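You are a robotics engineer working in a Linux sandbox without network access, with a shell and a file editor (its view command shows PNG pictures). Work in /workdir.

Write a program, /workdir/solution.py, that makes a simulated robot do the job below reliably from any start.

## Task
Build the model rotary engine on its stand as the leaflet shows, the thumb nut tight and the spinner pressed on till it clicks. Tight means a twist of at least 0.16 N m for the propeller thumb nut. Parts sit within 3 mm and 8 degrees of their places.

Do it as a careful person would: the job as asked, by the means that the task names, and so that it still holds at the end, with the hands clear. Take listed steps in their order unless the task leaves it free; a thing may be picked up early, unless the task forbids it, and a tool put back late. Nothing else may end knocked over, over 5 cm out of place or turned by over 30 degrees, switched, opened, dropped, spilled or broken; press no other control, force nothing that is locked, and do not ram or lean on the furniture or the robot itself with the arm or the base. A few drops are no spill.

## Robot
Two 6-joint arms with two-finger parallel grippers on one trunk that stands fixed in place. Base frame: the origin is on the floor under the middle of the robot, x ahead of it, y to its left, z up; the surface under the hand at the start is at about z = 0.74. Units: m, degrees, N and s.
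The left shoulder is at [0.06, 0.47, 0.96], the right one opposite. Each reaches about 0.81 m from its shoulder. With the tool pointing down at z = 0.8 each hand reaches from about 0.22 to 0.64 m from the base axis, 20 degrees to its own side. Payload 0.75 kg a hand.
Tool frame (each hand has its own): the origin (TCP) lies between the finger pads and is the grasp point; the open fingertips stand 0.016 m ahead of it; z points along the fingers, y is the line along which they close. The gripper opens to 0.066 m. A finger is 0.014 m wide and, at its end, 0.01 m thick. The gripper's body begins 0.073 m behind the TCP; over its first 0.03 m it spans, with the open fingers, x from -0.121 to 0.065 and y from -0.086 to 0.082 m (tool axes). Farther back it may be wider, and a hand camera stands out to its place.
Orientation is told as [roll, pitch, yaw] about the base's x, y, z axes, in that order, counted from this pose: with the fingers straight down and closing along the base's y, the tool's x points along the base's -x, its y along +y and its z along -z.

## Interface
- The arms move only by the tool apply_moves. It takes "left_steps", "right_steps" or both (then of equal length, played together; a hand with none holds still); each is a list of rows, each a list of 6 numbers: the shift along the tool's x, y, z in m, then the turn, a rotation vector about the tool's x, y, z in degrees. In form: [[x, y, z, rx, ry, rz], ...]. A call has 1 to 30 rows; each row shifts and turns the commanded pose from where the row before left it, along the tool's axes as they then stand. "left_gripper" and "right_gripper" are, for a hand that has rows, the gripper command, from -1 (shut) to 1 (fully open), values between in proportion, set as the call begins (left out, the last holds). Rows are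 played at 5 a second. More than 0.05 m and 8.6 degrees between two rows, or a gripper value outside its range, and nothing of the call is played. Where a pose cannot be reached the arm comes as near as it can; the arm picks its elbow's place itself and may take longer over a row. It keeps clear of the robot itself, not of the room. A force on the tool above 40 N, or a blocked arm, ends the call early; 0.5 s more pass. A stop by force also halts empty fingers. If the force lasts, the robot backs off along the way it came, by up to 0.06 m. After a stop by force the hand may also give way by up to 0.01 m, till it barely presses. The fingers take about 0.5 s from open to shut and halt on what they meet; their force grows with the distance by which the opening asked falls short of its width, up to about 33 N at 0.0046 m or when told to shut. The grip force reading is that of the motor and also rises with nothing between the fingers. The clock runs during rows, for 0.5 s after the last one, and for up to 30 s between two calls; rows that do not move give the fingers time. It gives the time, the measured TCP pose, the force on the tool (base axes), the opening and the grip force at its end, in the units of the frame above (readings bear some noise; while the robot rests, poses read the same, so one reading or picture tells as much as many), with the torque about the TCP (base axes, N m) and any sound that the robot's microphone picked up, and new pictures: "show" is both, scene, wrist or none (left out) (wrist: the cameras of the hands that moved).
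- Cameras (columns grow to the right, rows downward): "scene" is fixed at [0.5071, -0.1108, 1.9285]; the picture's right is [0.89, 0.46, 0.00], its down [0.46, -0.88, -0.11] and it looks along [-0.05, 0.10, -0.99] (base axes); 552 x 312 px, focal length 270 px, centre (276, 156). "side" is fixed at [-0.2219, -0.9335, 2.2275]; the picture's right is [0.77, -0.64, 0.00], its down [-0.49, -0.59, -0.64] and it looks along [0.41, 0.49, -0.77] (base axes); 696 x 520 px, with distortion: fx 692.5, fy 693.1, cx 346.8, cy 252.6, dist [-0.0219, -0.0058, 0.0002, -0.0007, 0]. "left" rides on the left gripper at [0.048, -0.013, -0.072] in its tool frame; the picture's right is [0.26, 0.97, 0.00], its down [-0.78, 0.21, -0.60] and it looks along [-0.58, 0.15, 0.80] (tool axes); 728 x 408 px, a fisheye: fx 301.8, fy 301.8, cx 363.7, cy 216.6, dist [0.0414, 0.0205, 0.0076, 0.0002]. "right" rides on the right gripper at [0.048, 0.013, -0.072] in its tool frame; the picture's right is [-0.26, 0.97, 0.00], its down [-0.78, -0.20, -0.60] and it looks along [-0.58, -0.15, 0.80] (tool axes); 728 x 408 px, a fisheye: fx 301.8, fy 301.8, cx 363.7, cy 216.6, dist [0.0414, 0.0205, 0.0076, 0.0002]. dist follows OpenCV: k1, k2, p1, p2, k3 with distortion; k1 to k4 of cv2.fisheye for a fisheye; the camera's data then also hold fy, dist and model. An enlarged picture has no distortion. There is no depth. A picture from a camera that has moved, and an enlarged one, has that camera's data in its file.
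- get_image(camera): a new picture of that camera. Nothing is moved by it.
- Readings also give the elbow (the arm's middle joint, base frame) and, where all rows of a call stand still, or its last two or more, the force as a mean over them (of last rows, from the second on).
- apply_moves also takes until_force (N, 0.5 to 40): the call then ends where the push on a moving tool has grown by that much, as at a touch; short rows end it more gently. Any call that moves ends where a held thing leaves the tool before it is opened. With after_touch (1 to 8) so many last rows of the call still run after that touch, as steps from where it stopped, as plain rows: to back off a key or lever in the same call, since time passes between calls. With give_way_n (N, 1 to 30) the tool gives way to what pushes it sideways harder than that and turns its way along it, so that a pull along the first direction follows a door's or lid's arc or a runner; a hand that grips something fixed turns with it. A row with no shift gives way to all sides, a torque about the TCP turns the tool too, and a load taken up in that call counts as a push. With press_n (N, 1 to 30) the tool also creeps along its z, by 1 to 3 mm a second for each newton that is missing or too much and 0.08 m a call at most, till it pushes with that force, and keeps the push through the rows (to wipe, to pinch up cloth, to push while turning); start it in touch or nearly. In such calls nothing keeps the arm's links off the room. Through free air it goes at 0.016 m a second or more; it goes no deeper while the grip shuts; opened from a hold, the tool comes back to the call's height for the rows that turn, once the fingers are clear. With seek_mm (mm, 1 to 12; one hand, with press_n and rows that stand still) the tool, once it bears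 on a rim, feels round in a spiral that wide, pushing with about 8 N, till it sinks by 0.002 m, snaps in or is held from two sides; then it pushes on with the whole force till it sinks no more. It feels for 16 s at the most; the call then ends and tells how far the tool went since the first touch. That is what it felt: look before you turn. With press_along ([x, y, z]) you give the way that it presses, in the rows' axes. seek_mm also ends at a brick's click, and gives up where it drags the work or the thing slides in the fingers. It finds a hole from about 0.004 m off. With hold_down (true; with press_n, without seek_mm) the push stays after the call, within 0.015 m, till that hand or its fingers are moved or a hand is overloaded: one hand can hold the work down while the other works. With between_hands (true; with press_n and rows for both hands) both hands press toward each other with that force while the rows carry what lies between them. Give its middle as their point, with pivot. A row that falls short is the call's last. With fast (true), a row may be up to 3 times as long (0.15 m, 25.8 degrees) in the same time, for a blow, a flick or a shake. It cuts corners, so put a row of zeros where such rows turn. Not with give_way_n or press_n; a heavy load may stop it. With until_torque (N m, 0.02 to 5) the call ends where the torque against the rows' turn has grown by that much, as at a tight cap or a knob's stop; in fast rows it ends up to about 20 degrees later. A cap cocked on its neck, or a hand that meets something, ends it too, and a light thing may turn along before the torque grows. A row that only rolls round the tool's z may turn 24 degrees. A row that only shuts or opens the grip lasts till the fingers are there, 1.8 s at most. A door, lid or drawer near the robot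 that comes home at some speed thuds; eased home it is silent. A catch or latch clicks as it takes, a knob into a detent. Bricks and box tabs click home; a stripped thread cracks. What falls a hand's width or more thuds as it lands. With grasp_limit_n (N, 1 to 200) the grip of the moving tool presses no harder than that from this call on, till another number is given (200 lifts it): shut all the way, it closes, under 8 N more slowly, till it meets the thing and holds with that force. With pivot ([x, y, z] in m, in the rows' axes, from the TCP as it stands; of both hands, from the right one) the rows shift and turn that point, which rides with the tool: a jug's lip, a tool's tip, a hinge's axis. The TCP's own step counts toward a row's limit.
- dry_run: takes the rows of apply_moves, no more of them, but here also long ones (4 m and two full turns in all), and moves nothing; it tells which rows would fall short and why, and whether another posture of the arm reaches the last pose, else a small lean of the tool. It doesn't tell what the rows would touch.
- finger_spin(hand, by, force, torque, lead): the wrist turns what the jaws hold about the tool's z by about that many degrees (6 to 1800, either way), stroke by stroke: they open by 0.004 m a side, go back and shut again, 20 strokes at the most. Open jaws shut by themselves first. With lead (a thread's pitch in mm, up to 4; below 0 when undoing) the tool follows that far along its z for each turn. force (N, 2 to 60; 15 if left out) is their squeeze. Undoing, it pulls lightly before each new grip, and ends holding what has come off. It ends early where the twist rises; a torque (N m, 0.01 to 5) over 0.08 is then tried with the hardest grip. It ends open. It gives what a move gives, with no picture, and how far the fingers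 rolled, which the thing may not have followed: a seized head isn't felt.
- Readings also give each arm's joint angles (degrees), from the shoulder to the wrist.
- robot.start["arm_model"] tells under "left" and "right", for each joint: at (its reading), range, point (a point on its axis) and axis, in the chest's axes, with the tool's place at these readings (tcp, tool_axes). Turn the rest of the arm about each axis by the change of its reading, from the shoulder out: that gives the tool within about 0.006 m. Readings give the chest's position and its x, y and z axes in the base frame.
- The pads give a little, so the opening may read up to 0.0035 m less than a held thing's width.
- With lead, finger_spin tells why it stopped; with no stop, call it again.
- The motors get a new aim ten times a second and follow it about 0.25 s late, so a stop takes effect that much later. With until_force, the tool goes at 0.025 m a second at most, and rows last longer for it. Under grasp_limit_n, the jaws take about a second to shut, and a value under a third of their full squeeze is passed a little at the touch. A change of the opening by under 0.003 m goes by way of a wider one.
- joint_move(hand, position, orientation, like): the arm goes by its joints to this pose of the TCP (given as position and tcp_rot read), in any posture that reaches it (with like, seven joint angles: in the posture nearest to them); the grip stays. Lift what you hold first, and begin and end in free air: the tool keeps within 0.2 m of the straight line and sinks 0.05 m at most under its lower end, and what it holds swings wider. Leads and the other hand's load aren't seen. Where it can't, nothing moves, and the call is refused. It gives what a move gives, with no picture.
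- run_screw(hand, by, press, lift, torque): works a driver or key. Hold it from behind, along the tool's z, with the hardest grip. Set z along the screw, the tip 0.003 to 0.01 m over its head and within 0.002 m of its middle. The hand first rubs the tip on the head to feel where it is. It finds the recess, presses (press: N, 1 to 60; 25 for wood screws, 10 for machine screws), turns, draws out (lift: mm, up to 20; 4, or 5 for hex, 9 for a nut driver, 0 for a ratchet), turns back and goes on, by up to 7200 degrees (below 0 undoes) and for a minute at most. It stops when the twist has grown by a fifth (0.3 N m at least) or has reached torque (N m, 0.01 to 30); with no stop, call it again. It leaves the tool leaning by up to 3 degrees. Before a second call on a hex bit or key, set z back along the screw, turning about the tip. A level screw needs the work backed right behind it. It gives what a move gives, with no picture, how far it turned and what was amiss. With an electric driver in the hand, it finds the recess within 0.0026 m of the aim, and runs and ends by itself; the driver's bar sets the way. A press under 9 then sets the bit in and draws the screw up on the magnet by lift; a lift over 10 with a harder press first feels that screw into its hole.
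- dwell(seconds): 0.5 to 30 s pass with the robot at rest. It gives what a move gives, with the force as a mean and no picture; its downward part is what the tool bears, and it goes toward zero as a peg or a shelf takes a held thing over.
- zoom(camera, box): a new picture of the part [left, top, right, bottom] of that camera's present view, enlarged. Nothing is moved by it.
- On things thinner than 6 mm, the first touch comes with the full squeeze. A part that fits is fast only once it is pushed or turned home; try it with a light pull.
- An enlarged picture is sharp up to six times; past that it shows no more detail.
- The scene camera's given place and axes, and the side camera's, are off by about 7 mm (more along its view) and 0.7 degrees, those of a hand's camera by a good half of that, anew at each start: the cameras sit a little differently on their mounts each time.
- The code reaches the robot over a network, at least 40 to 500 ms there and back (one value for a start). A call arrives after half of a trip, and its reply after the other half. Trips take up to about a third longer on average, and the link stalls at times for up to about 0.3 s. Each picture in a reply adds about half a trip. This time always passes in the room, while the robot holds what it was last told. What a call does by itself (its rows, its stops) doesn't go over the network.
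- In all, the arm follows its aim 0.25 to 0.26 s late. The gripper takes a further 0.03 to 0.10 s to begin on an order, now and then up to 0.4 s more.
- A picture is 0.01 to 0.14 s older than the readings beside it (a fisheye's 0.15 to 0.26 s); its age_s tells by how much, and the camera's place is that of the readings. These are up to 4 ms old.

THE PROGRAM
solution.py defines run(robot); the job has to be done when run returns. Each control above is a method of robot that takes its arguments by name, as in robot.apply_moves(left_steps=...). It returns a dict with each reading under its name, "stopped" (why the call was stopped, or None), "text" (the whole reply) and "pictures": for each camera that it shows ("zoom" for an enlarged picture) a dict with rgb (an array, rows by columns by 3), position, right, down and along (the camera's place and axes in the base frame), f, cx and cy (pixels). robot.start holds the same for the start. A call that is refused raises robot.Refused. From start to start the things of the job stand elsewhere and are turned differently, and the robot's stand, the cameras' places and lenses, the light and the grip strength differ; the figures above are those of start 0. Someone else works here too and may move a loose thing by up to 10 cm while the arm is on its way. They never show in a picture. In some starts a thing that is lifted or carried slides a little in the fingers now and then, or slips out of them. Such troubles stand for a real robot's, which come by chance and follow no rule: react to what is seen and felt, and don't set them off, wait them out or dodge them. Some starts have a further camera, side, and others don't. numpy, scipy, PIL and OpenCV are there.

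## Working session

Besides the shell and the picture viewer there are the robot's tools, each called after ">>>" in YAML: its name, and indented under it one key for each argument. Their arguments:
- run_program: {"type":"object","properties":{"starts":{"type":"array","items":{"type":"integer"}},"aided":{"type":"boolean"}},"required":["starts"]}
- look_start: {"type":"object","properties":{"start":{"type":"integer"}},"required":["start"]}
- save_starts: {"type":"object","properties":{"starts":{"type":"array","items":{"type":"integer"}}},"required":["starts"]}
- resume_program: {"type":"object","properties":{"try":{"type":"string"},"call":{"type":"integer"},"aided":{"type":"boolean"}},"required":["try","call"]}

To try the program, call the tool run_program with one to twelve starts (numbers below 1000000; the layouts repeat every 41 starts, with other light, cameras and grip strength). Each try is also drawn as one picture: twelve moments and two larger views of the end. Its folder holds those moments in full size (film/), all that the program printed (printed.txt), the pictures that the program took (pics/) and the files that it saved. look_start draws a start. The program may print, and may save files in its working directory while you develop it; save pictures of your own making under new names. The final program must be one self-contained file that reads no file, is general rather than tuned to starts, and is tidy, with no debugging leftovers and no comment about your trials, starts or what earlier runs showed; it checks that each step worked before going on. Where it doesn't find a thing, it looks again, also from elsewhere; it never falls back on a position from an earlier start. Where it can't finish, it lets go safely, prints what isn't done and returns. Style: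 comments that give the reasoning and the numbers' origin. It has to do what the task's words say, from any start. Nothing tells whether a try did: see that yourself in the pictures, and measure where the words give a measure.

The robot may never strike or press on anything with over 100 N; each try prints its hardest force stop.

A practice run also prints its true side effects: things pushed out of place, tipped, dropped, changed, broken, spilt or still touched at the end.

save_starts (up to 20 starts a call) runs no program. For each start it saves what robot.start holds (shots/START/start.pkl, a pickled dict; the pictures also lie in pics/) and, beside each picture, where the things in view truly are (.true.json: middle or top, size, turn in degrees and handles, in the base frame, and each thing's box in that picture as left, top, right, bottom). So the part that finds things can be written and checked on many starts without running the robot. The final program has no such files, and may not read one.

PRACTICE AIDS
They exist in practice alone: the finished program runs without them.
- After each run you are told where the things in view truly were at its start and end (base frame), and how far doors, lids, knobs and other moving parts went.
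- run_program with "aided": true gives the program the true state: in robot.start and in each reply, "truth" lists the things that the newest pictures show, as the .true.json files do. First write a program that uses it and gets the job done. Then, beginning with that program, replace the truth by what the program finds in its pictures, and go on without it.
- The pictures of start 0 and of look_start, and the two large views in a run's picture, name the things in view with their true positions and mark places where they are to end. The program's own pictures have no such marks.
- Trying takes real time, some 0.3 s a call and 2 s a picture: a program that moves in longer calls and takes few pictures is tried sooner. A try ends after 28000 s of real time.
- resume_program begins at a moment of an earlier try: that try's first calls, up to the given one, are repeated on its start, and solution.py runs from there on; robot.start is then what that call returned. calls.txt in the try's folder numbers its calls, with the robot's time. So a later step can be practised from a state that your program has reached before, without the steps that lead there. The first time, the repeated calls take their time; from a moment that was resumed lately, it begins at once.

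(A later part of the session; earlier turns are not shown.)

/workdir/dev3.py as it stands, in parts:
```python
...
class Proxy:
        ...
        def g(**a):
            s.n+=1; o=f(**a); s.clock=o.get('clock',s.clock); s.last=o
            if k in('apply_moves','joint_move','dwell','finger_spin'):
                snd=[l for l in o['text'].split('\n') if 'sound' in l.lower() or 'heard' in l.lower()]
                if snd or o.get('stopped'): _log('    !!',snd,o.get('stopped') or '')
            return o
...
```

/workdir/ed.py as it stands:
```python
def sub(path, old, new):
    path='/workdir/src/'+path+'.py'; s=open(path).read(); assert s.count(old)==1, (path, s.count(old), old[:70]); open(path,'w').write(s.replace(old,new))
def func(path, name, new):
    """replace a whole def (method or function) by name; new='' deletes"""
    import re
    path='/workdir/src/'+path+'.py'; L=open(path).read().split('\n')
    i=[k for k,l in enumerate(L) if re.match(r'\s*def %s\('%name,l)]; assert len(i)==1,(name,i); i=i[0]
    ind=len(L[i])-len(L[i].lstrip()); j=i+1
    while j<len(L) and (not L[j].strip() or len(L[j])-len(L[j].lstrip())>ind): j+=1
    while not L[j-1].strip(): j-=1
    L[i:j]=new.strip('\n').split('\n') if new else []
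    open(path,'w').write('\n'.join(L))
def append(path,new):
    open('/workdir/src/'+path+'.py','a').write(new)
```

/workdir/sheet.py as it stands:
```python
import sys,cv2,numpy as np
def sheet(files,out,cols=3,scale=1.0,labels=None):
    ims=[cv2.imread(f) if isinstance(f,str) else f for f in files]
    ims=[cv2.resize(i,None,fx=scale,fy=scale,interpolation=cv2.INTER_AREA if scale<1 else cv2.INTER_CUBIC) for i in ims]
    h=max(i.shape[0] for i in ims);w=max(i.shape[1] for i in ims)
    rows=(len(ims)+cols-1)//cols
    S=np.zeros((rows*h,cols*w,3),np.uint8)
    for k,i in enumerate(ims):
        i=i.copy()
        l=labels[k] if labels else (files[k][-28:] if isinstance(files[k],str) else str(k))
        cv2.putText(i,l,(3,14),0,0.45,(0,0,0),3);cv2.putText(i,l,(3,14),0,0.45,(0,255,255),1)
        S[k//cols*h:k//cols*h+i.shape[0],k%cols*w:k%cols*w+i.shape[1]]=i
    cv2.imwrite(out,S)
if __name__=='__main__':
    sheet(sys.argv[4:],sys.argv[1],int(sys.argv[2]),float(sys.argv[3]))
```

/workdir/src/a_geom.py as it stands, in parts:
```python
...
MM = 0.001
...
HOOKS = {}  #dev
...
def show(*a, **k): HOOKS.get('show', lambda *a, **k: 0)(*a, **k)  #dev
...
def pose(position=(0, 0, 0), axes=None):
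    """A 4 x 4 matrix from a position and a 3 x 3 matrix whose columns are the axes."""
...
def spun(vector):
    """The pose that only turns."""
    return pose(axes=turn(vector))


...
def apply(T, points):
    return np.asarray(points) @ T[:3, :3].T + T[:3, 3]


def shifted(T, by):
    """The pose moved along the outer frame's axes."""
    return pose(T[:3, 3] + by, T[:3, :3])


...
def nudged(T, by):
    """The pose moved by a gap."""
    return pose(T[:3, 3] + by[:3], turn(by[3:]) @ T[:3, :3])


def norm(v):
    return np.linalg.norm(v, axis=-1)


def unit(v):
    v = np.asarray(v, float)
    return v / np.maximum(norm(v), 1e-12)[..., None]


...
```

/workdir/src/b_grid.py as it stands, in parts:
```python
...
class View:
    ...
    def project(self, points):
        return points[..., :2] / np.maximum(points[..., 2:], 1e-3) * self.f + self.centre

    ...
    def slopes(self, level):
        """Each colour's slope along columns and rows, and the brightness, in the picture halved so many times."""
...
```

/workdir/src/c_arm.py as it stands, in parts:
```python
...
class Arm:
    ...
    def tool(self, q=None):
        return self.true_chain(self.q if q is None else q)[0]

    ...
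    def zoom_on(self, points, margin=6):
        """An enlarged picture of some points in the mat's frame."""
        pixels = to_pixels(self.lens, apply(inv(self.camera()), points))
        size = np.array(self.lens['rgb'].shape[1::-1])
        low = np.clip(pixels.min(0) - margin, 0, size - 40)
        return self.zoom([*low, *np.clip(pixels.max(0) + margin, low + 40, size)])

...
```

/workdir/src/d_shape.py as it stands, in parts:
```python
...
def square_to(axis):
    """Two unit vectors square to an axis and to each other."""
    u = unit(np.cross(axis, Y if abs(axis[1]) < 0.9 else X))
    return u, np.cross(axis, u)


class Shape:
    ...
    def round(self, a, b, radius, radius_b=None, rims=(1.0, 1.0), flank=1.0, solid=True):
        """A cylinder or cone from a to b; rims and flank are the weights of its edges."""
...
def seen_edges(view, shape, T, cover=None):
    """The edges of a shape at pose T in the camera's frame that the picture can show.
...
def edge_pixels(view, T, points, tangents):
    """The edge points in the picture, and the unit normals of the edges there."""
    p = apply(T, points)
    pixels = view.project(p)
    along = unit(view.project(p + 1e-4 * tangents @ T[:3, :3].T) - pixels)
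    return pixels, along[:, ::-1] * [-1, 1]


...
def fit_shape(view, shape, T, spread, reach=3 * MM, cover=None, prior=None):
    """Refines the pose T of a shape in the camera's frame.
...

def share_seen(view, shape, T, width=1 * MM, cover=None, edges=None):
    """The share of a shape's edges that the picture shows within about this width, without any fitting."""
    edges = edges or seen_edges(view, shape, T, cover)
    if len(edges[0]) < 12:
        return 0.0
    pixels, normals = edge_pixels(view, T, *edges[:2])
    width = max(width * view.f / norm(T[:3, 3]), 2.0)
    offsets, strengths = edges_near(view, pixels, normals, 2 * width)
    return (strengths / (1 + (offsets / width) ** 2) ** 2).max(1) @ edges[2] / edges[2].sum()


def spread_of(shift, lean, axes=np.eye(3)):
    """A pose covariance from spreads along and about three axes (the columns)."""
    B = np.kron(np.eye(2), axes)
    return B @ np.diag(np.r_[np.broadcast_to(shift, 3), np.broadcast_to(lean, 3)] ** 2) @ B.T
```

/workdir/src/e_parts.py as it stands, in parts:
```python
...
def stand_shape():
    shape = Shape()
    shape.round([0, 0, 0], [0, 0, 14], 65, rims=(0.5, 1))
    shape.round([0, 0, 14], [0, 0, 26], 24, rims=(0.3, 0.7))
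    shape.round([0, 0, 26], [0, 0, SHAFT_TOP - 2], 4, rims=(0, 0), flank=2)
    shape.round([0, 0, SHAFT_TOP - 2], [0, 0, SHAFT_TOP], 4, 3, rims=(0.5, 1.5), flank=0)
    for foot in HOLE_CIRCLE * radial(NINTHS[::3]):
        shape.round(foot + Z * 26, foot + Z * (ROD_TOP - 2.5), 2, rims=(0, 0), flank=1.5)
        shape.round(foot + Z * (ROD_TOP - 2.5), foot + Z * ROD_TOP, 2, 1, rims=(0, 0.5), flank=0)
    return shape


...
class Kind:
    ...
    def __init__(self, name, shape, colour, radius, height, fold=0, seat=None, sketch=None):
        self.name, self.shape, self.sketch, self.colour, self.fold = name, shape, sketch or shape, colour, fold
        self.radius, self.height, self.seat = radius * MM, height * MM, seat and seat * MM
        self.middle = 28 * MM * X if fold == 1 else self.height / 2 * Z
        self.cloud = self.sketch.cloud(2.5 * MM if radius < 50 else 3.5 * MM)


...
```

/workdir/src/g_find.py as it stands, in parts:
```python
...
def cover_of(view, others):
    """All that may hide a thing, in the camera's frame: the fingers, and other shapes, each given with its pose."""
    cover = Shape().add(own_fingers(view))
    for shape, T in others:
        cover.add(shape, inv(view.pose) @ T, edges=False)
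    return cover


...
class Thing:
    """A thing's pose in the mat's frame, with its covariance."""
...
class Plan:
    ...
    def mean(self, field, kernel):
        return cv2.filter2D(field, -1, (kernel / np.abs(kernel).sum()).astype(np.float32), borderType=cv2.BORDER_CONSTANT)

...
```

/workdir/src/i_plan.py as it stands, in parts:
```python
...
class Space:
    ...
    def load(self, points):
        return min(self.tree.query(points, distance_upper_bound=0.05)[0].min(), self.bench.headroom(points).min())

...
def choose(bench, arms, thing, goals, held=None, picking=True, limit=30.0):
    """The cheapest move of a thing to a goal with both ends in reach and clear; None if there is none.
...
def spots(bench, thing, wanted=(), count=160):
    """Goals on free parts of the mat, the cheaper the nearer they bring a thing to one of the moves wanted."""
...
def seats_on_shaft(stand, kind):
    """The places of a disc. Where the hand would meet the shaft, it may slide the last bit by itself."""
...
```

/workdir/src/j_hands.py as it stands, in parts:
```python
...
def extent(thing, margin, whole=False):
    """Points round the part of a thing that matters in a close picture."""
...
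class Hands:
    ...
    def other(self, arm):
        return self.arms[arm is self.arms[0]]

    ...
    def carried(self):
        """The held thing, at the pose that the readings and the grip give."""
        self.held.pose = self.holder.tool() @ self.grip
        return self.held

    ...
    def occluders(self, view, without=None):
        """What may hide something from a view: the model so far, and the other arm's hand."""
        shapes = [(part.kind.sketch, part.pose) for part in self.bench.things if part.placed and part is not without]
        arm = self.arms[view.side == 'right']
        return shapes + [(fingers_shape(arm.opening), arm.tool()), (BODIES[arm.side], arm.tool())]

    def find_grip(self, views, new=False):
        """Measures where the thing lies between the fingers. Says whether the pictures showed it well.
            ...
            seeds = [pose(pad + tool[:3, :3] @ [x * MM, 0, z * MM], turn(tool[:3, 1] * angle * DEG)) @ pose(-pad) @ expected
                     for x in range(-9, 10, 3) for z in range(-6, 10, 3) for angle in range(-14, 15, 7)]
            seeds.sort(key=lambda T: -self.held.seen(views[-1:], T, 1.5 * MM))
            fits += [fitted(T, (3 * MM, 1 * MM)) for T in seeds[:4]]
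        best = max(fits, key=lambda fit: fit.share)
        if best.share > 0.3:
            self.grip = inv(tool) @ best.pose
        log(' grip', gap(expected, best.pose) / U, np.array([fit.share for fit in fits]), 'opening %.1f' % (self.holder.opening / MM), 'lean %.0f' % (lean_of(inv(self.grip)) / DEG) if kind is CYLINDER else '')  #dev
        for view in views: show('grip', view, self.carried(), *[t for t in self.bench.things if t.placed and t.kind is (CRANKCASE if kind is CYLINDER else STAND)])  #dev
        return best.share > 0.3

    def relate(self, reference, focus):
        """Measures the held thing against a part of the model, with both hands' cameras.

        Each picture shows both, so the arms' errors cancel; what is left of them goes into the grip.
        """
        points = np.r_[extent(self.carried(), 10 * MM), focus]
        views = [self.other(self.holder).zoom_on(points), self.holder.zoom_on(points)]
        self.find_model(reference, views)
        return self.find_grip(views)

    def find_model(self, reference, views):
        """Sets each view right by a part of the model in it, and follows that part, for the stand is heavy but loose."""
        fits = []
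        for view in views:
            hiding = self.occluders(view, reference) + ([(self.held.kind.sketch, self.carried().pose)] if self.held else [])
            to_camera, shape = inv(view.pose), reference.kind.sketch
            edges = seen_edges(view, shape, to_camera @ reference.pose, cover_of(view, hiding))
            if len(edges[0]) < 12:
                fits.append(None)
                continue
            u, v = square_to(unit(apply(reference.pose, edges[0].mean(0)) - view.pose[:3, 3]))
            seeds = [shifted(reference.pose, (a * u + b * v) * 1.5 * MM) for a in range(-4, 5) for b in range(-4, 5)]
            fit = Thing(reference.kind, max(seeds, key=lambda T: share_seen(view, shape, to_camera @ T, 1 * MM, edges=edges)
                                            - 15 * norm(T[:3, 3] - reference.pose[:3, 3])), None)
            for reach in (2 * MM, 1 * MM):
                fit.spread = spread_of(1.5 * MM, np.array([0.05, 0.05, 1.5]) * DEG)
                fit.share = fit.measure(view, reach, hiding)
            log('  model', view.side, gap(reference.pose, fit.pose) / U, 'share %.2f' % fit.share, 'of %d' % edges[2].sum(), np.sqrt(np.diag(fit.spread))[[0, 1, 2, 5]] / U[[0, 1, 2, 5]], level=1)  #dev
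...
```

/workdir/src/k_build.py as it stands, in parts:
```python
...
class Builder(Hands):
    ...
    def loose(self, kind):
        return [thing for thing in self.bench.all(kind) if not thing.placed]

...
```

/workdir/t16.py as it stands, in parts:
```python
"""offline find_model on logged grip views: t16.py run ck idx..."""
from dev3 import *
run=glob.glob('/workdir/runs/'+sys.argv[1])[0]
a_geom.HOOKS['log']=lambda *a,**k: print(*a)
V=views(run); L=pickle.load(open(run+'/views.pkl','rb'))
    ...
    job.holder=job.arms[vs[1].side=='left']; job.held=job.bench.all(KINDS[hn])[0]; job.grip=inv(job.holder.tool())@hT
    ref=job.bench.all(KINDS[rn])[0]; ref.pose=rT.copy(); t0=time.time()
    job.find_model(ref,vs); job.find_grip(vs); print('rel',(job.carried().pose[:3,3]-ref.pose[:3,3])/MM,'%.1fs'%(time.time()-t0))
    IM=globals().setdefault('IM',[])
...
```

View /workdir/v/a.png

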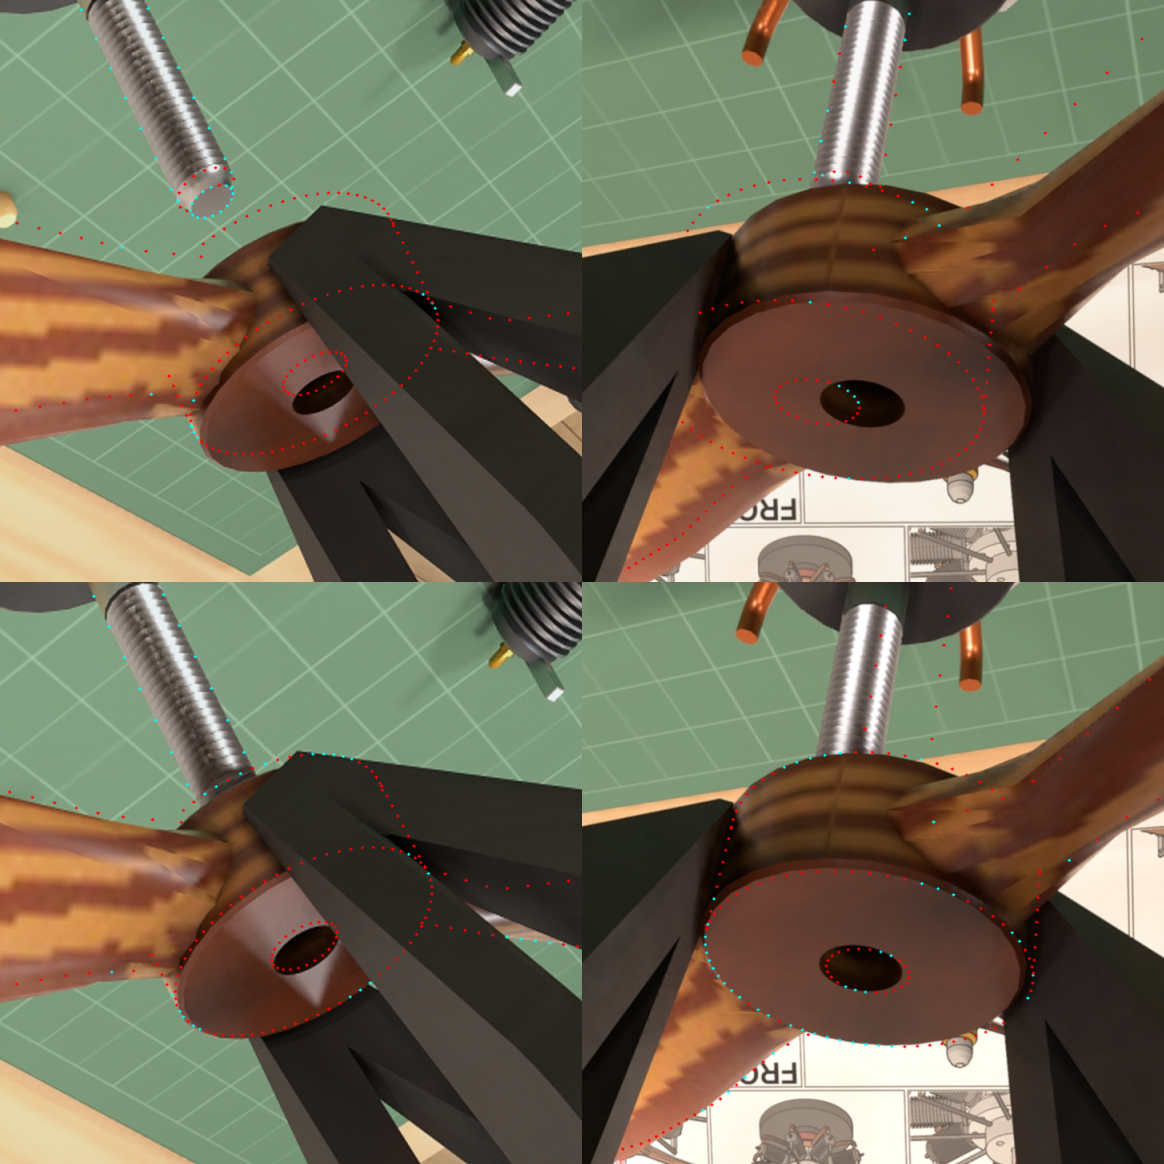

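```bash
cd /workdir && python3 - <<'EOF'
from ed import *
sub('e_parts','''    shape.round([0, 0, 26], [0, 0, SHAFT_TOP - 2], 4, rims=(0, 0), flank=2)
''','''    for low, high in ((26, ROD_TOP), (ROD_TOP, THREAD_START), (THREAD_START, SHAFT_TOP - 2)):
        shape.round([0, 0, low], [0, 0, high], 4, rims=(0, 0), flank=1.5)
''')
func('g_find','measure','''
    def measure(self, view, reach=3 * MM, others=(), shape=None, about=None):
        """Takes in one picture, as a Kalman filter does. Returns the share of the edges found.

        about is the middle of what the picture shows of the thing.
        """
        to_camera, cover = inv(view.pose), cover_of(view, others)
        about = self.middle if about is None else about
        # What a single picture gets wrong, however sharp it is: depth and lean most of all.
        ray, lever = about - view.pose[:3, 3], np.eye(6)
        lever[:3, 3:] = np.cross(np.eye(3), about - self.pose[:3, 3])
        own = lever @ spread_of([0.15 * MM, 0.15 * MM, 0.006 * norm(ray)], np.array([0.6, 0.6, 0.25]) * DEG,
                                np.column_stack([*square_to(unit(ray)), unit(ray)])) @ lever.T
        B, prior = np.kron(np.eye(2), to_camera[:3, :3]), self.spread + own + view.doubt
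        T, H, share = fit_shape(view, shape or self.kind.sketch, to_camera @ self.pose, B @ prior @ B.T, reach, cover)
        gain = self.spread @ np.linalg.inv(prior)
        learnt = prior - np.linalg.inv(np.linalg.inv(prior) + B.T @ H @ B)
        self.pose = nudged(self.pose, gain @ gap(self.pose, view.pose @ T))
        self.spread = self.spread - gain @ learnt @ gain.T
        return share

    def slide_to_fit(self, views, others, ways, reach):
        """Tries shifts along one or two ways, and makes the one at which the pictures show most of the edges."""
        shape = self.kind.sketch
        edges = [seen_edges(view, shape, inv(view.pose) @ self.pose, cover_of(view, hiding)) for view, hiding in zip(views, others)]
        shifts = np.array(list(itertools.product(np.arange(-reach, reach + 0.1 * MM, 1 * MM), repeat=len(ways)))) @ ways
        self.pose = shifted(self.pose, max(shifts, key=lambda by: np.mean([
            share_seen(view, shape, inv(view.pose) @ shifted(self.pose, by), 0.7 * MM, edges=shown)
            for view, shown in zip(views, edges)]) - 0.05 * norm(by) / reach))
''')
func('j_hands','relate','''
    def relate(self, reference, focus):
        """Measures the held thing against a part of the model, with both hands' cameras. Says whether both showed.

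        Each picture shows both, so the arms' errors cancel. The other hand's picture is first set right by the held thing.
        """
        points = np.r_[extent(self.carried(), 10 * MM), focus]
        views = self.other(self.holder).zoom_on(points), self.holder.zoom_on(points)
        return self.relate_in(*views, reference, focus.mean(0))

    def relate_in(self, side, own, reference, about):
        seen = self.find_grip([own])
        thing, hiding = Thing(self.held.kind, self.carried().pose, None), self.occluders(side)
        thing.slide_to_fit([side], [hiding], np.array(square_to(unit(thing.middle - side.pose[:3, 3]))), 5 * MM)
        for reach in (1.5 * MM, 1 * MM):
            thing.spread = spread_of(2 * MM, 0.5 * DEG)
            share = thing.measure(side, reach, hiding, thing.kind.shape)
        log('  align', (thing.middle - self.held.middle) / MM, 'share %.2f' % share, level=1)  #dev
        if share > 0.35:
            side.pose = shifted(side.pose, self.held.middle - thing.middle)
            self.find_grip([own, side])
        else:
            side.doubt = spread_of(2 * MM, 0)
        found = self.find_model(reference, [own, side], about)
        for view in (side, own): show('relate', view, self.carried(), reference)  #dev
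        return found and seen
''')
func('j_hands','find_model','''
    def find_model(self, reference, views, about):
        """Follows the model by one of its parts, for the stand is heavy but loose. Says whether that part showed."""
        held = [(self.held.kind.sketch, self.carried().pose)] if self.held else []
        others, fit = [self.occluders(view, reference) + held for view in views], Thing(reference.kind, reference.pose, None)
        fit.slide_to_fit(views, others, np.array([X, Y]), 5 * MM)
        for reach in (1.5 * MM, 0.8 * MM):
            fit.spread = spread_of([1.5 * MM, 1.5 * MM, 0.5 * MM], np.array([0.01, 0.01, 1]) * DEG)
            shares = [fit.measure(view, reach, hiding, about=about) for view, hiding in zip(views, others)]
        step = gap(reference.pose, fit.pose)
        log('  model', step[[0, 1, 2, 5]] / U[[0, 1, 2, 5]], np.array(shares), np.sqrt(np.diag(fit.spread))[[0, 1, 2, 5]] / U[[0, 1, 2, 5]], level=1)  #dev
        if np.mean(shares) < 0.35:
            return False
        for part in self.bench.things:
            if part.placed:
                part.pose = shifted(part.pose, step[:3] * [1, 1, 0])
        reference.pose = reference.pose @ spun(Z * step[5])
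        if self.held:       # the model's height is known, so a difference there is the arm's
            self.grip = inv(self.holder.tool()) @ shifted(self.carried().pose, -Z * step[2])
        return True
''')
sub('j_hands',"""        for view in views: show('grip', view, self.carried(), *[t for t in self.bench.things if t.placed and t.kind is (CRANKCASE if kind is CYLINDER else STAND)])  #dev
""","""        if new: show('grip', views[0], self.carried())  #dev
""")
s=open('t16.py').read()
s=s.replace("job.find_model(ref,vs); job.find_grip(vs);","job.relate_in(*vs,ref,apply(ref.pose,Z*0.135) if rn=='stand' else apply(ref.pose,Z*0.02));").replace("(job.carried().pose[:3,3]-ref.pose[:3,3])/MM,","(job.carried().pose[:3,3]-ref.pose[:3,3])/MM,'ref',ref.pose[:2,3]/MM,")
s=s.replace("a_geom.HOOKS['log']=","a_geom.HOOKS['show']=lambda *a:0\na_geom.HOOKS['log']=").replace("ref.pose=rT.copy();","ref.pose=shifted(rT,eval(os.environ.get('D','0*Z'))*MM);")
open('t16.py','w').write(s)
EOF
D='-2*X-4*Y' python3 t16.py '025*start45' intake 49 51 53 55|cut -c1-130; python3 t16.py '025*start47' intake 58 60 |cut -c1-130; D='-3*Y' python3 t16.py '025*start86' boss 105 107 |cut -c1-130
```

```text
 grip [ 0.38  0.35 -0.08  0.02 -0.07 -0.15] [0.7  0.66] opening 62.2 
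  align [-0.49  0.03  0.64] share 0.92
 grip [-0.05 -0.08 -0.16 -0.17  0.18  0.1 ] [0.79 0.79] opening 62.2 
  model [ 1.74  0.76 -0.05 -0.57] [0.67 0.13] [0.19 0.25 0.43 0.41]
rel [ -0.77   1.41 157.67] ref [507.05 122.01] 2.6s
 grip [ 0.01  0.13 -0.15 -0.74  0.8   0.22] [0.71 0.7 ] opening 62.2 
  align [-0.18 -0.41  0.04] share 0.93
 grip [ 0.15  0.1  -0.01  0.66 -0.74 -0.25] [0.78 0.78] opening 62.2 
  model [ 1.54  0.64 -0.33 -1.33] [0.69 0.12] [0.2  0.24 0.23 0.53]
rel [  0.7    3.85 158.63] ref [506.85 121.88] 2.9s
 grip [-1.82 -2.8   1.4  -0.57  1.34 -2.33] [0.67 0.66] opening 62.2 
  align [ 1.93  1.73 -2.92] share 0.93
 grip [ 0.01  0.16  0.08  0.24 -0.39  1.77] [0.8  0.81] opening 62.2 
  model [ 1.72  1.83  0.02 -0.48] [0.71 0.09] [0.24 0.28 0.46 0.65]
rel [ -2.73  -0.85 159.46] ref [507.48 122.71] 2.7s
 grip [ 0.57  0.58 -0.1  -0.27  0.27  0.09] [0.8 0.8] opening 62.2 
  align [-0.73 -0.53  0.35] share 0.92
 grip [ 0.05  0.05 -0.    0.26 -0.27 -0.09] [0.86 0.86] opening 62.2 
  model [-0.19  1.51 -0.4  -0.83] [0.62 0.16] [0.16 0.2  0.19 0.41]
rel [  3.44   3.89 161.02] ref [506.38 121.67] 2.8s
 grip [ 0.1  -0.53  0.2  -1.6   0.23  0.19] [0.64 0.64] opening 62.5 
  align [-0.72  0.62  0.34] share 0.89
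 grip [ 0.03  0.24 -0.04  1.42 -0.15 -0.33] [0.75 0.75] opening 62.5 
  model [1.03 0.7  0.58 1.17] [0.66 0.17] [0.14 0.24 0.29 0.55]
rel [ -0.89  -3.2  156.04] ref [505.34  83.74] 2.6s
 grip [ 1.4  -0.77  0.31 -1.78  0.17  0.13] [0.58 0.65] opening 62.5 
  align [-0.97  0.07 -0.84] share 0.90
 grip [ 0.04  0.28  0.02  1.48 -0.2  -0.31] [0.76 0.76] opening 62.5 
  model [-0.   -1.93 -0.05 -0.  ] [0.28 0.65] [0.14 0.21 0.21 0.47]
rel [  1.13   1.89 160.97] ref [504.3   81.11] 2.8s
 grip [ 3.33 -1.66 -2.39 -0.63 -1.75 -0.5 ] [0.66 0.68] opening 32.8 
  align [-2.5   4.52  1.01] share 0.63
 grip [ 0.25 -0.09 -0.1  -0.21  0.37 -0.48] [0.64 0.63] opening 32.8 
  model [2.94 0.93 0.14 0.  ] [0.43 0.53] [0.14 0.17 0.24 1.  ]
rel [ -1.37   1.39 164.4 ] ref [508.86 124.17] 1.6s
 grip [ 2.5  -1.83 -2.01 -0.74 -1.51  0.11] [0.67 0.69] opening 32.8 
  align [-1.89  2.26  1.96] share 0.67
 grip [-0.03 -0.03 -0.02 -0.15  0.52 -0.67] [0.65 0.64] opening 32.8 
  model [-0.28 -2.8   0.    0.01] [0.7  0.18] [0.15 0.17 0.5  1.  ]
rel [  2.84   4.25 154.95] ref [505.59 119.61] 1.8s
```

View /workdir/v/a.png

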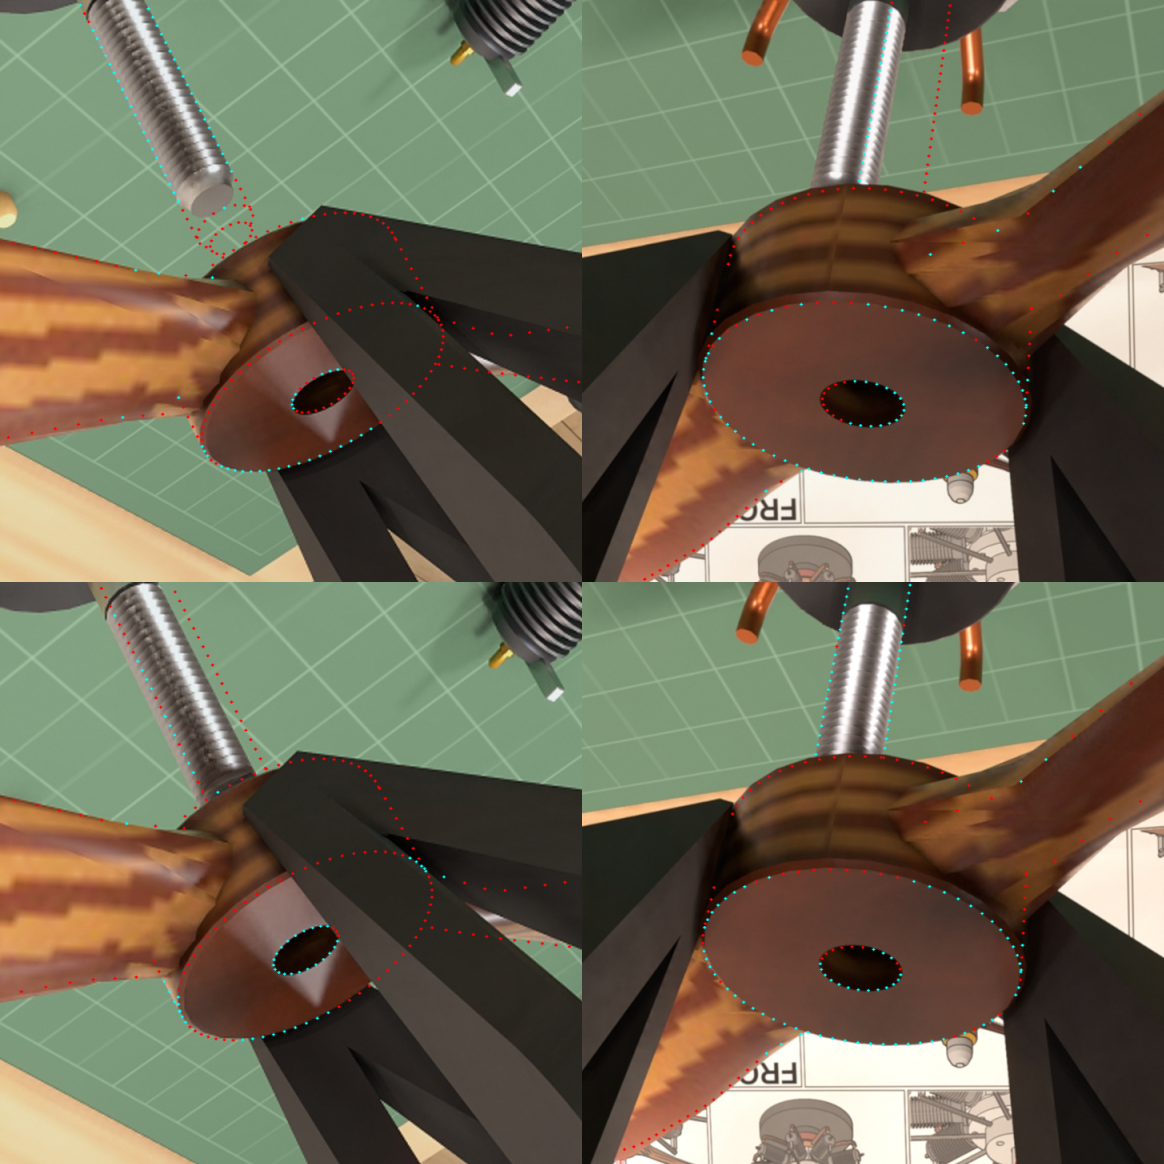

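```bash
cd /workdir && cat >> t16.py <<'EOF'
for v in vs:
    d=unit(apply(ref.pose,Z*0.14)-v.pose[:3,3]); cov=cover_of(v,job.occluders(v,ref)+[(job.held.kind.sketch,job.held.pose)]); n=unit(np.cross(d,Z))
    e=seen_edges(v,ref.kind.sketch,inv(v.pose)@ref.pose,cov)
    print(v.side,'ray',d,'f %.0f'%v.f,np.array([share_seen(v,ref.kind.sketch,inv(v.pose)@shifted(ref.pose,n*a*MM),0.4*MM,edges=e) for a in np.arange(-4,4.1,0.5)]))
EOF
D='-3*Y' python3 t16.py '025*start86' boss 107 |cut -c1-170;  D='-2*X-4*Y' python3 t16.py '025*start45' intake 49 51|cut -c1-170
```

```text
 grip [ 2.5  -1.83 -2.01 -0.74 -1.51  0.11] [0.67 0.69] opening 32.8 
  align [-1.89  2.26  1.96] share 0.67
 grip [-0.03 -0.03 -0.02 -0.15  0.52 -0.67] [0.65 0.64] opening 32.8 
  model [-0.28 -2.8   0.    0.01] [0.7  0.18] [0.15 0.17 0.5  1.  ]
rel [  2.84   4.25 154.95] ref [505.59 119.61] 1.6s
right ray [ 0.17  0.8  -0.57] f 2716 [0.31 0.09 0.14 0.13 0.14 0.07 0.22 0.1  0.22 0.14 0.23 0.4  0.04 0.16 0.1  0.08 0.28]
left ray [ 0.65 -0.35 -0.67] f 1219 [0.01 0.2  0.03 0.02 0.3  0.03 0.02 0.17 0.7  0.19 0.14 0.11 0.03 0.23 0.01 0.01 0.01]
 grip [ 0.38  0.35 -0.08  0.02 -0.07 -0.15] [0.7  0.66] opening 62.2 
  align [-0.49  0.03  0.64] share 0.92
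 grip [-0.05 -0.08 -0.16 -0.17  0.18  0.1 ] [0.79 0.79] opening 62.2 
  model [ 1.74  0.76 -0.05 -0.57] [0.67 0.13] [0.19 0.25 0.43 0.41]
rel [ -0.77   1.41 157.67] ref [507.05 122.01] 2.6s
 grip [ 0.01  0.13 -0.15 -0.74  0.8   0.22] [0.71 0.7 ] opening 62.2 
  align [-0.18 -0.41  0.04] share 0.93
 grip [ 0.15  0.1  -0.01  0.66 -0.74 -0.25] [0.78 0.78] opening 62.2 
  model [ 1.54  0.64 -0.33 -1.33] [0.69 0.12] [0.2  0.24 0.23 0.53]
rel [  0.7    3.85 158.63] ref [506.85 121.88] 2.6s
left ray [ 0.15 -0.54 -0.83] f 1877 [0.07 0.05 0.06 0.04 0.15 0.16 0.04 0.07 0.09 0.1  0.12 0.09 0.43 0.39 0.11 0.1  0.07]
right ray [ 0.66  0.66 -0.37] f 765 [0.03 0.03 0.04 0.06 0.11 0.13 0.16 0.27 0.69 0.11 0.12 0.07 0.07 0.04 0.05 0.04 0.06]
```

View /workdir/v/a.png

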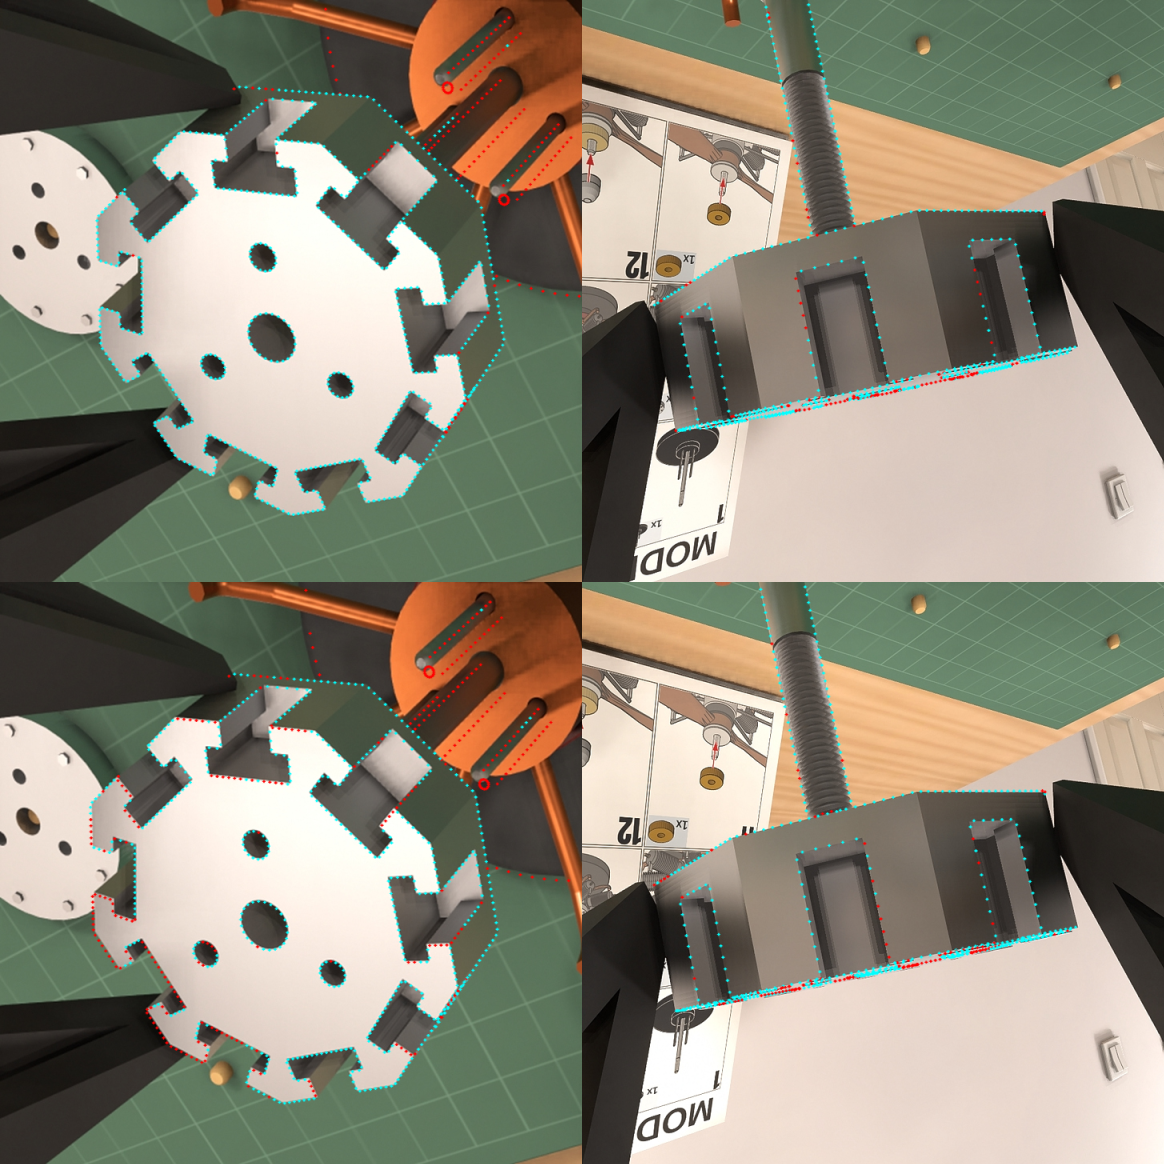

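```bash
cd /workdir && python3 - <<'EOF'
from ed import *
sub('d_shape','''def share_seen(view, shape, T, width=1 * MM, cover=None, edges=None):
    """The share of a shape's edges that the picture shows within about this width, without any fitting."""
    edges = edges or seen_edges(view, shape, T, cover)
''','''def shares_shifted(view, shape, T, shifts, cover=None):
    """For each of many small shifts of a shape, the share of its edges that lie right on one in the picture."""
    points, tangents, weights = seen_edges(view, shape, T, cover)
    if len(points) < 12:
        return np.zeros(len(shifts))
    thin = slice(None, None, len(points) // 400 + 1)
    nx, ny = edge_pixels(view, T, points[thin], tangents[thin])[1].T[..., None]
    points = apply(T, points[thin])
    level = int(np.clip(np.log2(0.35 * MM * view.f / norm(points.mean(0))), 0, 3))
    grid = (view.project(points + shifts[:, None]) + 0.5) / 2 ** level - 0.5
    gx, gy, light = (cv2.remap(g, grid.astype(np.float32), None, cv2.INTER_LINEAR) for g in view.slopes(level))
    across, along = np.sum((gx * nx + gy * ny) ** 2, -1), np.sum((gy * nx - gx * ny) ** 2, -1)
    return across / (across + 3 * along + (EDGE_SLOPE * light) ** 2 + 1e-9) @ weights[thin] / weights[thin].sum()


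def share_seen(view, shape, T, width=1 * MM, cover=None):
    """The share of a shape's edges that the picture shows within about this width, without any fitting."""
    edges = seen_edges(view, shape, T, cover)
''')
func('g_find','slide_to_fit','''
    def slide_to_fit(self, views, others, ways, reach):
        """Tries shifts along one or two ways, and makes the one at which the pictures show most of the edges."""
        shifts = np.array(list(itertools.product(np.arange(-reach, reach + 0.1 * MM, MM / 3), repeat=len(ways)))) @ ways
        shares = np.mean([shares_shifted(view, self.kind.sketch, inv(view.pose) @ self.pose, shifts @ view.pose[:3, :3],
                                         cover_of(view, hiding)) for view, hiding in zip(views, others)], 0)
        self.pose = shifted(self.pose, shifts[np.argmax(shares - 0.03 * norm(shifts) / reach)])
        best = np.argmax(shares); log('   slid', shifts[best] / MM, '%.2f next %.2f' % (shares[best], shares[norm(shifts - shifts[best]) > 1.5 * MM].max()), level=2)  #dev
''')
sub('j_hands','for reach in (1.5 * MM, 0.8 * MM):\n            fit.spread','for reach in (0.8 * MM, 0.6 * MM):\n            fit.spread')
sub('j_hands','for reach in (1.5 * MM, 1 * MM):\n            thing.spread','for reach in (1.2 * MM, 0.8 * MM):\n            thing.spread')
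s=open('t16.py').read(); s=s[:s.index('for v in vs:\n    d=unit')]; open('t16.py','w').write(s)
EOF
(D='-2*X-4*Y' python3 t16.py '025*start45' intake 49 51 53 55; D='-3*Y' python3 t16.py '025*start47' intake 58 60 62 ; D='-3*Y' python3 t16.py '025*start86' boss 105 107 109 111) | grep -v grip |cut -c1-130
```

```text
   slid [-0.37 -0.27  0.12] 0.95 next 0.27
  align [-0.49  0.03  0.64] share 0.92
   slid [-0. -1.  0.] 0.79 next 0.57
  model [ 1.64  0.66 -0.13  0.93] [0.69 0.14] [0.22 0.26 0.46 0.38]
rel [ -0.67   1.52 157.75] ref [506.95 121.91] 1.6s
   slid [-0.37 -0.27  0.12] 0.88 next 0.28
  align [-0.18 -0.41  0.04] share 0.93
   slid [-0.33 -1.    0.  ] 0.82 next 0.61
  model [ 1.54  0.62 -0.33 -1.38] [0.67 0.12] [0.2  0.24 0.23 0.53]
rel [  0.7    3.87 158.63] ref [506.85 121.86] 1.6s
   slid [ 1.69  2.7  -1.66] 0.72 next 0.31
  align [ 1.93  1.73 -2.91] share 0.93
   slid [-3. -3.  0.] 0.74 next 0.60
  model [ 0.36  0.45 -0.55 -0.46] [0.71 0.13] [0.24 0.26 0.21 0.55]
rel [ -1.37   0.53 160.02] ref [506.11 121.33] 1.5s
   slid [-0.73 -0.54  0.23] 0.94 next 0.26
  align [-0.73 -0.53  0.35] share 0.92
   slid [-1.33  0.33  0.  ] 0.80 next 0.58
  model [ 0.49  2.16 -0.69 -0.53] [0.63 0.12] [0.18 0.23 0.2  0.43]
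rel [  2.76   3.24 161.31] ref [507.06 122.32] 1.6s
   slid [-0.26  0.   -0.21] 0.72 next 0.28
  align [-0.72  0.62  0.34] share 0.89
   slid [0.67 0.33 0.  ] 0.69 next 0.52
  model [ 0.98  3.16 -0.17  0.03] [0.68 0.13] [0.14 0.29 0.4  0.66]
rel [ -0.83  -2.65 156.8 ] ref [505.29  83.19] 1.8s
   slid [-1.03  0.   -0.84] 0.68 next 0.30
  align [-0.97  0.07 -0.84] share 0.90
   slid [0.67 0.67 0.  ] 0.66 next 0.52
  model [ 0.9   3.04 -0.57 -0.7 ] [0.63 0.1 ] [0.15 0.35 0.2  0.77]
rel [  0.23  -0.08 161.5 ] ref [505.2   83.08] 1.6s
   slid [-0.87 -0.29 -0.51] 0.70 next 0.30
  align [-1.16  0.29 -0.44] share 0.89
   slid [0.33 0.67 0.  ] 0.68 next 0.52
  model [0.6  2.75 0.45 0.43] [0.64 0.13] [0.14 0.29 0.36 0.64]
rel [  1.77  -0.76 157.71] ref [505.42  82.76] 1.8s
   slid [-2.7   1.93  2.28] 0.72 next 0.39
  align [-2.51  2.95  1.81] share 0.69
   slid [ 1.33 -4.67  0.  ] 0.63 next 0.52
  model [-0.59 -3.55 -0.31 -0.  ] [0.64 0.2 ] [0.14 0.15 0.2  1.  ]
rel [  1.89   5.94 164.93] ref [505.33 119.69] 1.4s
   slid [-1.82  1.66  1.98] 0.77 next 0.45
  align [-1.93  2.24  1.97] share 0.66
   slid [ 1.   -3.33  0.  ] 0.76 next 0.65
  model [-0.87 -2.51  0.    0.  ] [0.73 0.2 ] [0.15 0.17 0.5  1.  ]
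rel [  3.46   4.01 154.93] ref [505.   119.89] 1.5s
   slid [-3.29  0.92  0.3 ] 0.77 next 0.42
  align [-3.47  0.63  0.52] share 0.58
   slid [ 2. -4.  0.] 0.74 next 0.66
  model [-0.39 -2.7   0.   -0.  ] [0.68 0.07] [0.15 0.17 0.5  1.  ]
rel [  0.39   5.24 155.01] ref [505.55 119.69] 1.2s
   slid [-2.27  0.73  0.3 ] 0.77 next 0.43
  align [-2.68  0.47  0.64] share 0.66
   slid [ 1.33 -3.33  0.  ] 0.75 next 0.65
  model [-0.76 -2.32 -0.2   0.01] [0.67 0.21] [0.14 0.17 0.26 1.  ]
rel [  4.42   3.6  158.79] ref [505.25 119.79] 1.2s
```

```bash
cd /workdir && python3 - <<'EOF'
from ed import *
sub('e_parts','''        self.cloud = self.sketch''','''        # The error of a distance judged by apparent size, as a share; of the stand, close views show only the shaft.
        self.blur = 0.15 / {'stand': 4, 'cylinder': 20}.get(name, radius)
        self.cloud = self.sketch''')
sub('g_find','0.006 * norm(ray)]','self.kind.blur * norm(ray)]')
EOF
(D='-2*X-4*Y' python3 t16.py '025*start45' intake 49 51 53 55; D='-3*Y' python3 t16.py '025*start47' intake 58 60 62 ; D='-3*Y' python3 t16.py '025*start86' boss 105 107 109 111) | grep -E 'model|rel' |cut -c1-130; cat > t17.py <<'EOF'
from dev3 import *
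a_geom.HOOKS['log']=lambda *a,**k: print(*a)
job,n=pickle.load(open('runs/025_start86/ck_crankcase.pkl','rb'))
t=job.bench.all(PUSH_RODS)[0]; goals=seats_on_shaft(job.stand,PUSH_RODS); t0=time.time()
w=[m for a in job.arms if (m:=choose(job.bench,[a],t,goals,picking=False))]; print(len(w),time.time()-t0)
sp=spots(job.bench,t,w); print(len(sp),time.time()-t0,[(np.round(g.pose[:2,3]/MM),round(g.cost,1)) for g in sp[:8]])
print(choose(job.bench,job.arms,t,sp),time.time()-t0)
from plot import *
import matplotlib
EOF
python3 t17.py 2>&1 | cut -c1-400 | head
```

```text
  model [-0.19 -1.21  0.08 -0.71] [0.69 0.78] [0.14 0.2  0.39 0.31]
rel [  1.2    3.48 157.69] ref [505.12 120.04] 1.4s
  model [-0.04 -0.92  0.47  0.64] [0.68 0.37] [0.16 0.22 0.24 0.65]
rel [  2.27   5.4  157.83] ref [505.27 120.33] 1.3s
  model [-1.34 -1.4   0.17  0.4 ] [0.68 0.15] [0.23 0.25 0.22 0.39]
rel [  0.07   2.55 159.17] ref [504.42 119.47] 1.3s
  model [-1.3   0.39  0.42 -0.78] [0.64 0.76] [0.14 0.19 0.2  0.31]
rel [  4.55   5.   160.2 ] ref [505.27 120.56] 1.3s
  model [ 0.62  0.19 -0.12 -0.31] [0.67 0.58] [0.14 0.23 0.39 0.49]
rel [ -0.47   0.3  156.75] ref [504.92  80.23] 1.5s
  model [0.57 0.63 0.49 0.33] [0.64 0.57] [0.13 0.2  0.18 0.55]
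rel [  0.56   2.35 160.44] ref [504.87  80.67] 1.5s
  model [ 0.31  0.51  0.03 -0.18] [0.6  0.62] [0.14 0.22 0.32 0.44]
rel [  2.06   1.5  158.12] ref [505.13  80.52] 1.6s
  model [ 1.05 -4.34  0.42 -0.  ] [0.72 0.58] [0.15 0.17 0.24 1.  ]
rel [ -0.18   6.88 164.5 ] ref [506.97 118.9 ] 1.2s
  model [ 0.94 -3.41  0.   -0.  ] [0.73 0.8 ] [0.15 0.17 0.5  1.  ]
rel [  1.64   4.86 154.97] ref [506.82 119.  ] 1.9s
  model [ 1.99 -3.86  0.   -0.  ] [0.76 0.75] [0.15 0.17 0.5  1.  ]
rel [ -2.26   6.48 155.21] ref [507.93 118.52] 1.6s
  model [ 1.18 -3.35  0.3  -0.01] [0.72 0.79] [0.14 0.17 0.26 1.  ]
rel [  2.35   4.7  158.4 ] ref [507.2  118.76] 1.2s
  choose push rod ring right cost 6.9 checks 1 z [ 0.66  0.38 -0.64] tip [3.98 2.3  8.48] q [ 49.  62.  41.  20.  31. 164.] at [505. 120.  84.]
  choose push rod ring left cost 0.0 checks 1 z [ 0.06  0.07 -1.  ] tip [0.34 0.4  4.95] q [38. 44. 62.  2. 67. -1.] at [505. 120.  84.]
2 0.39160752296447754
160 2.7036118507385254 [(array([570., 445.]), np.float64(1.5)), (array([570., 270.]), np.float64(1.5)), (array([445., 470.]), np.float64(3.1)), (array([570., 420.]), np.float64(1.6)), (array([570., 295.]), np.float64(1.7)), (array([545., 445.]), np.float64(1.6)), (array([520., 470.]), np.float64(3.4)), (array([570., 320.]), np.float64(1.9))]
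None 16.619913339614868
Traceback (most recent call last):
  File "/workdir/t17.py", line 9, in <module>
    import matplotlib
ModuleNotFoundError: No module named 'matplotlib'
```

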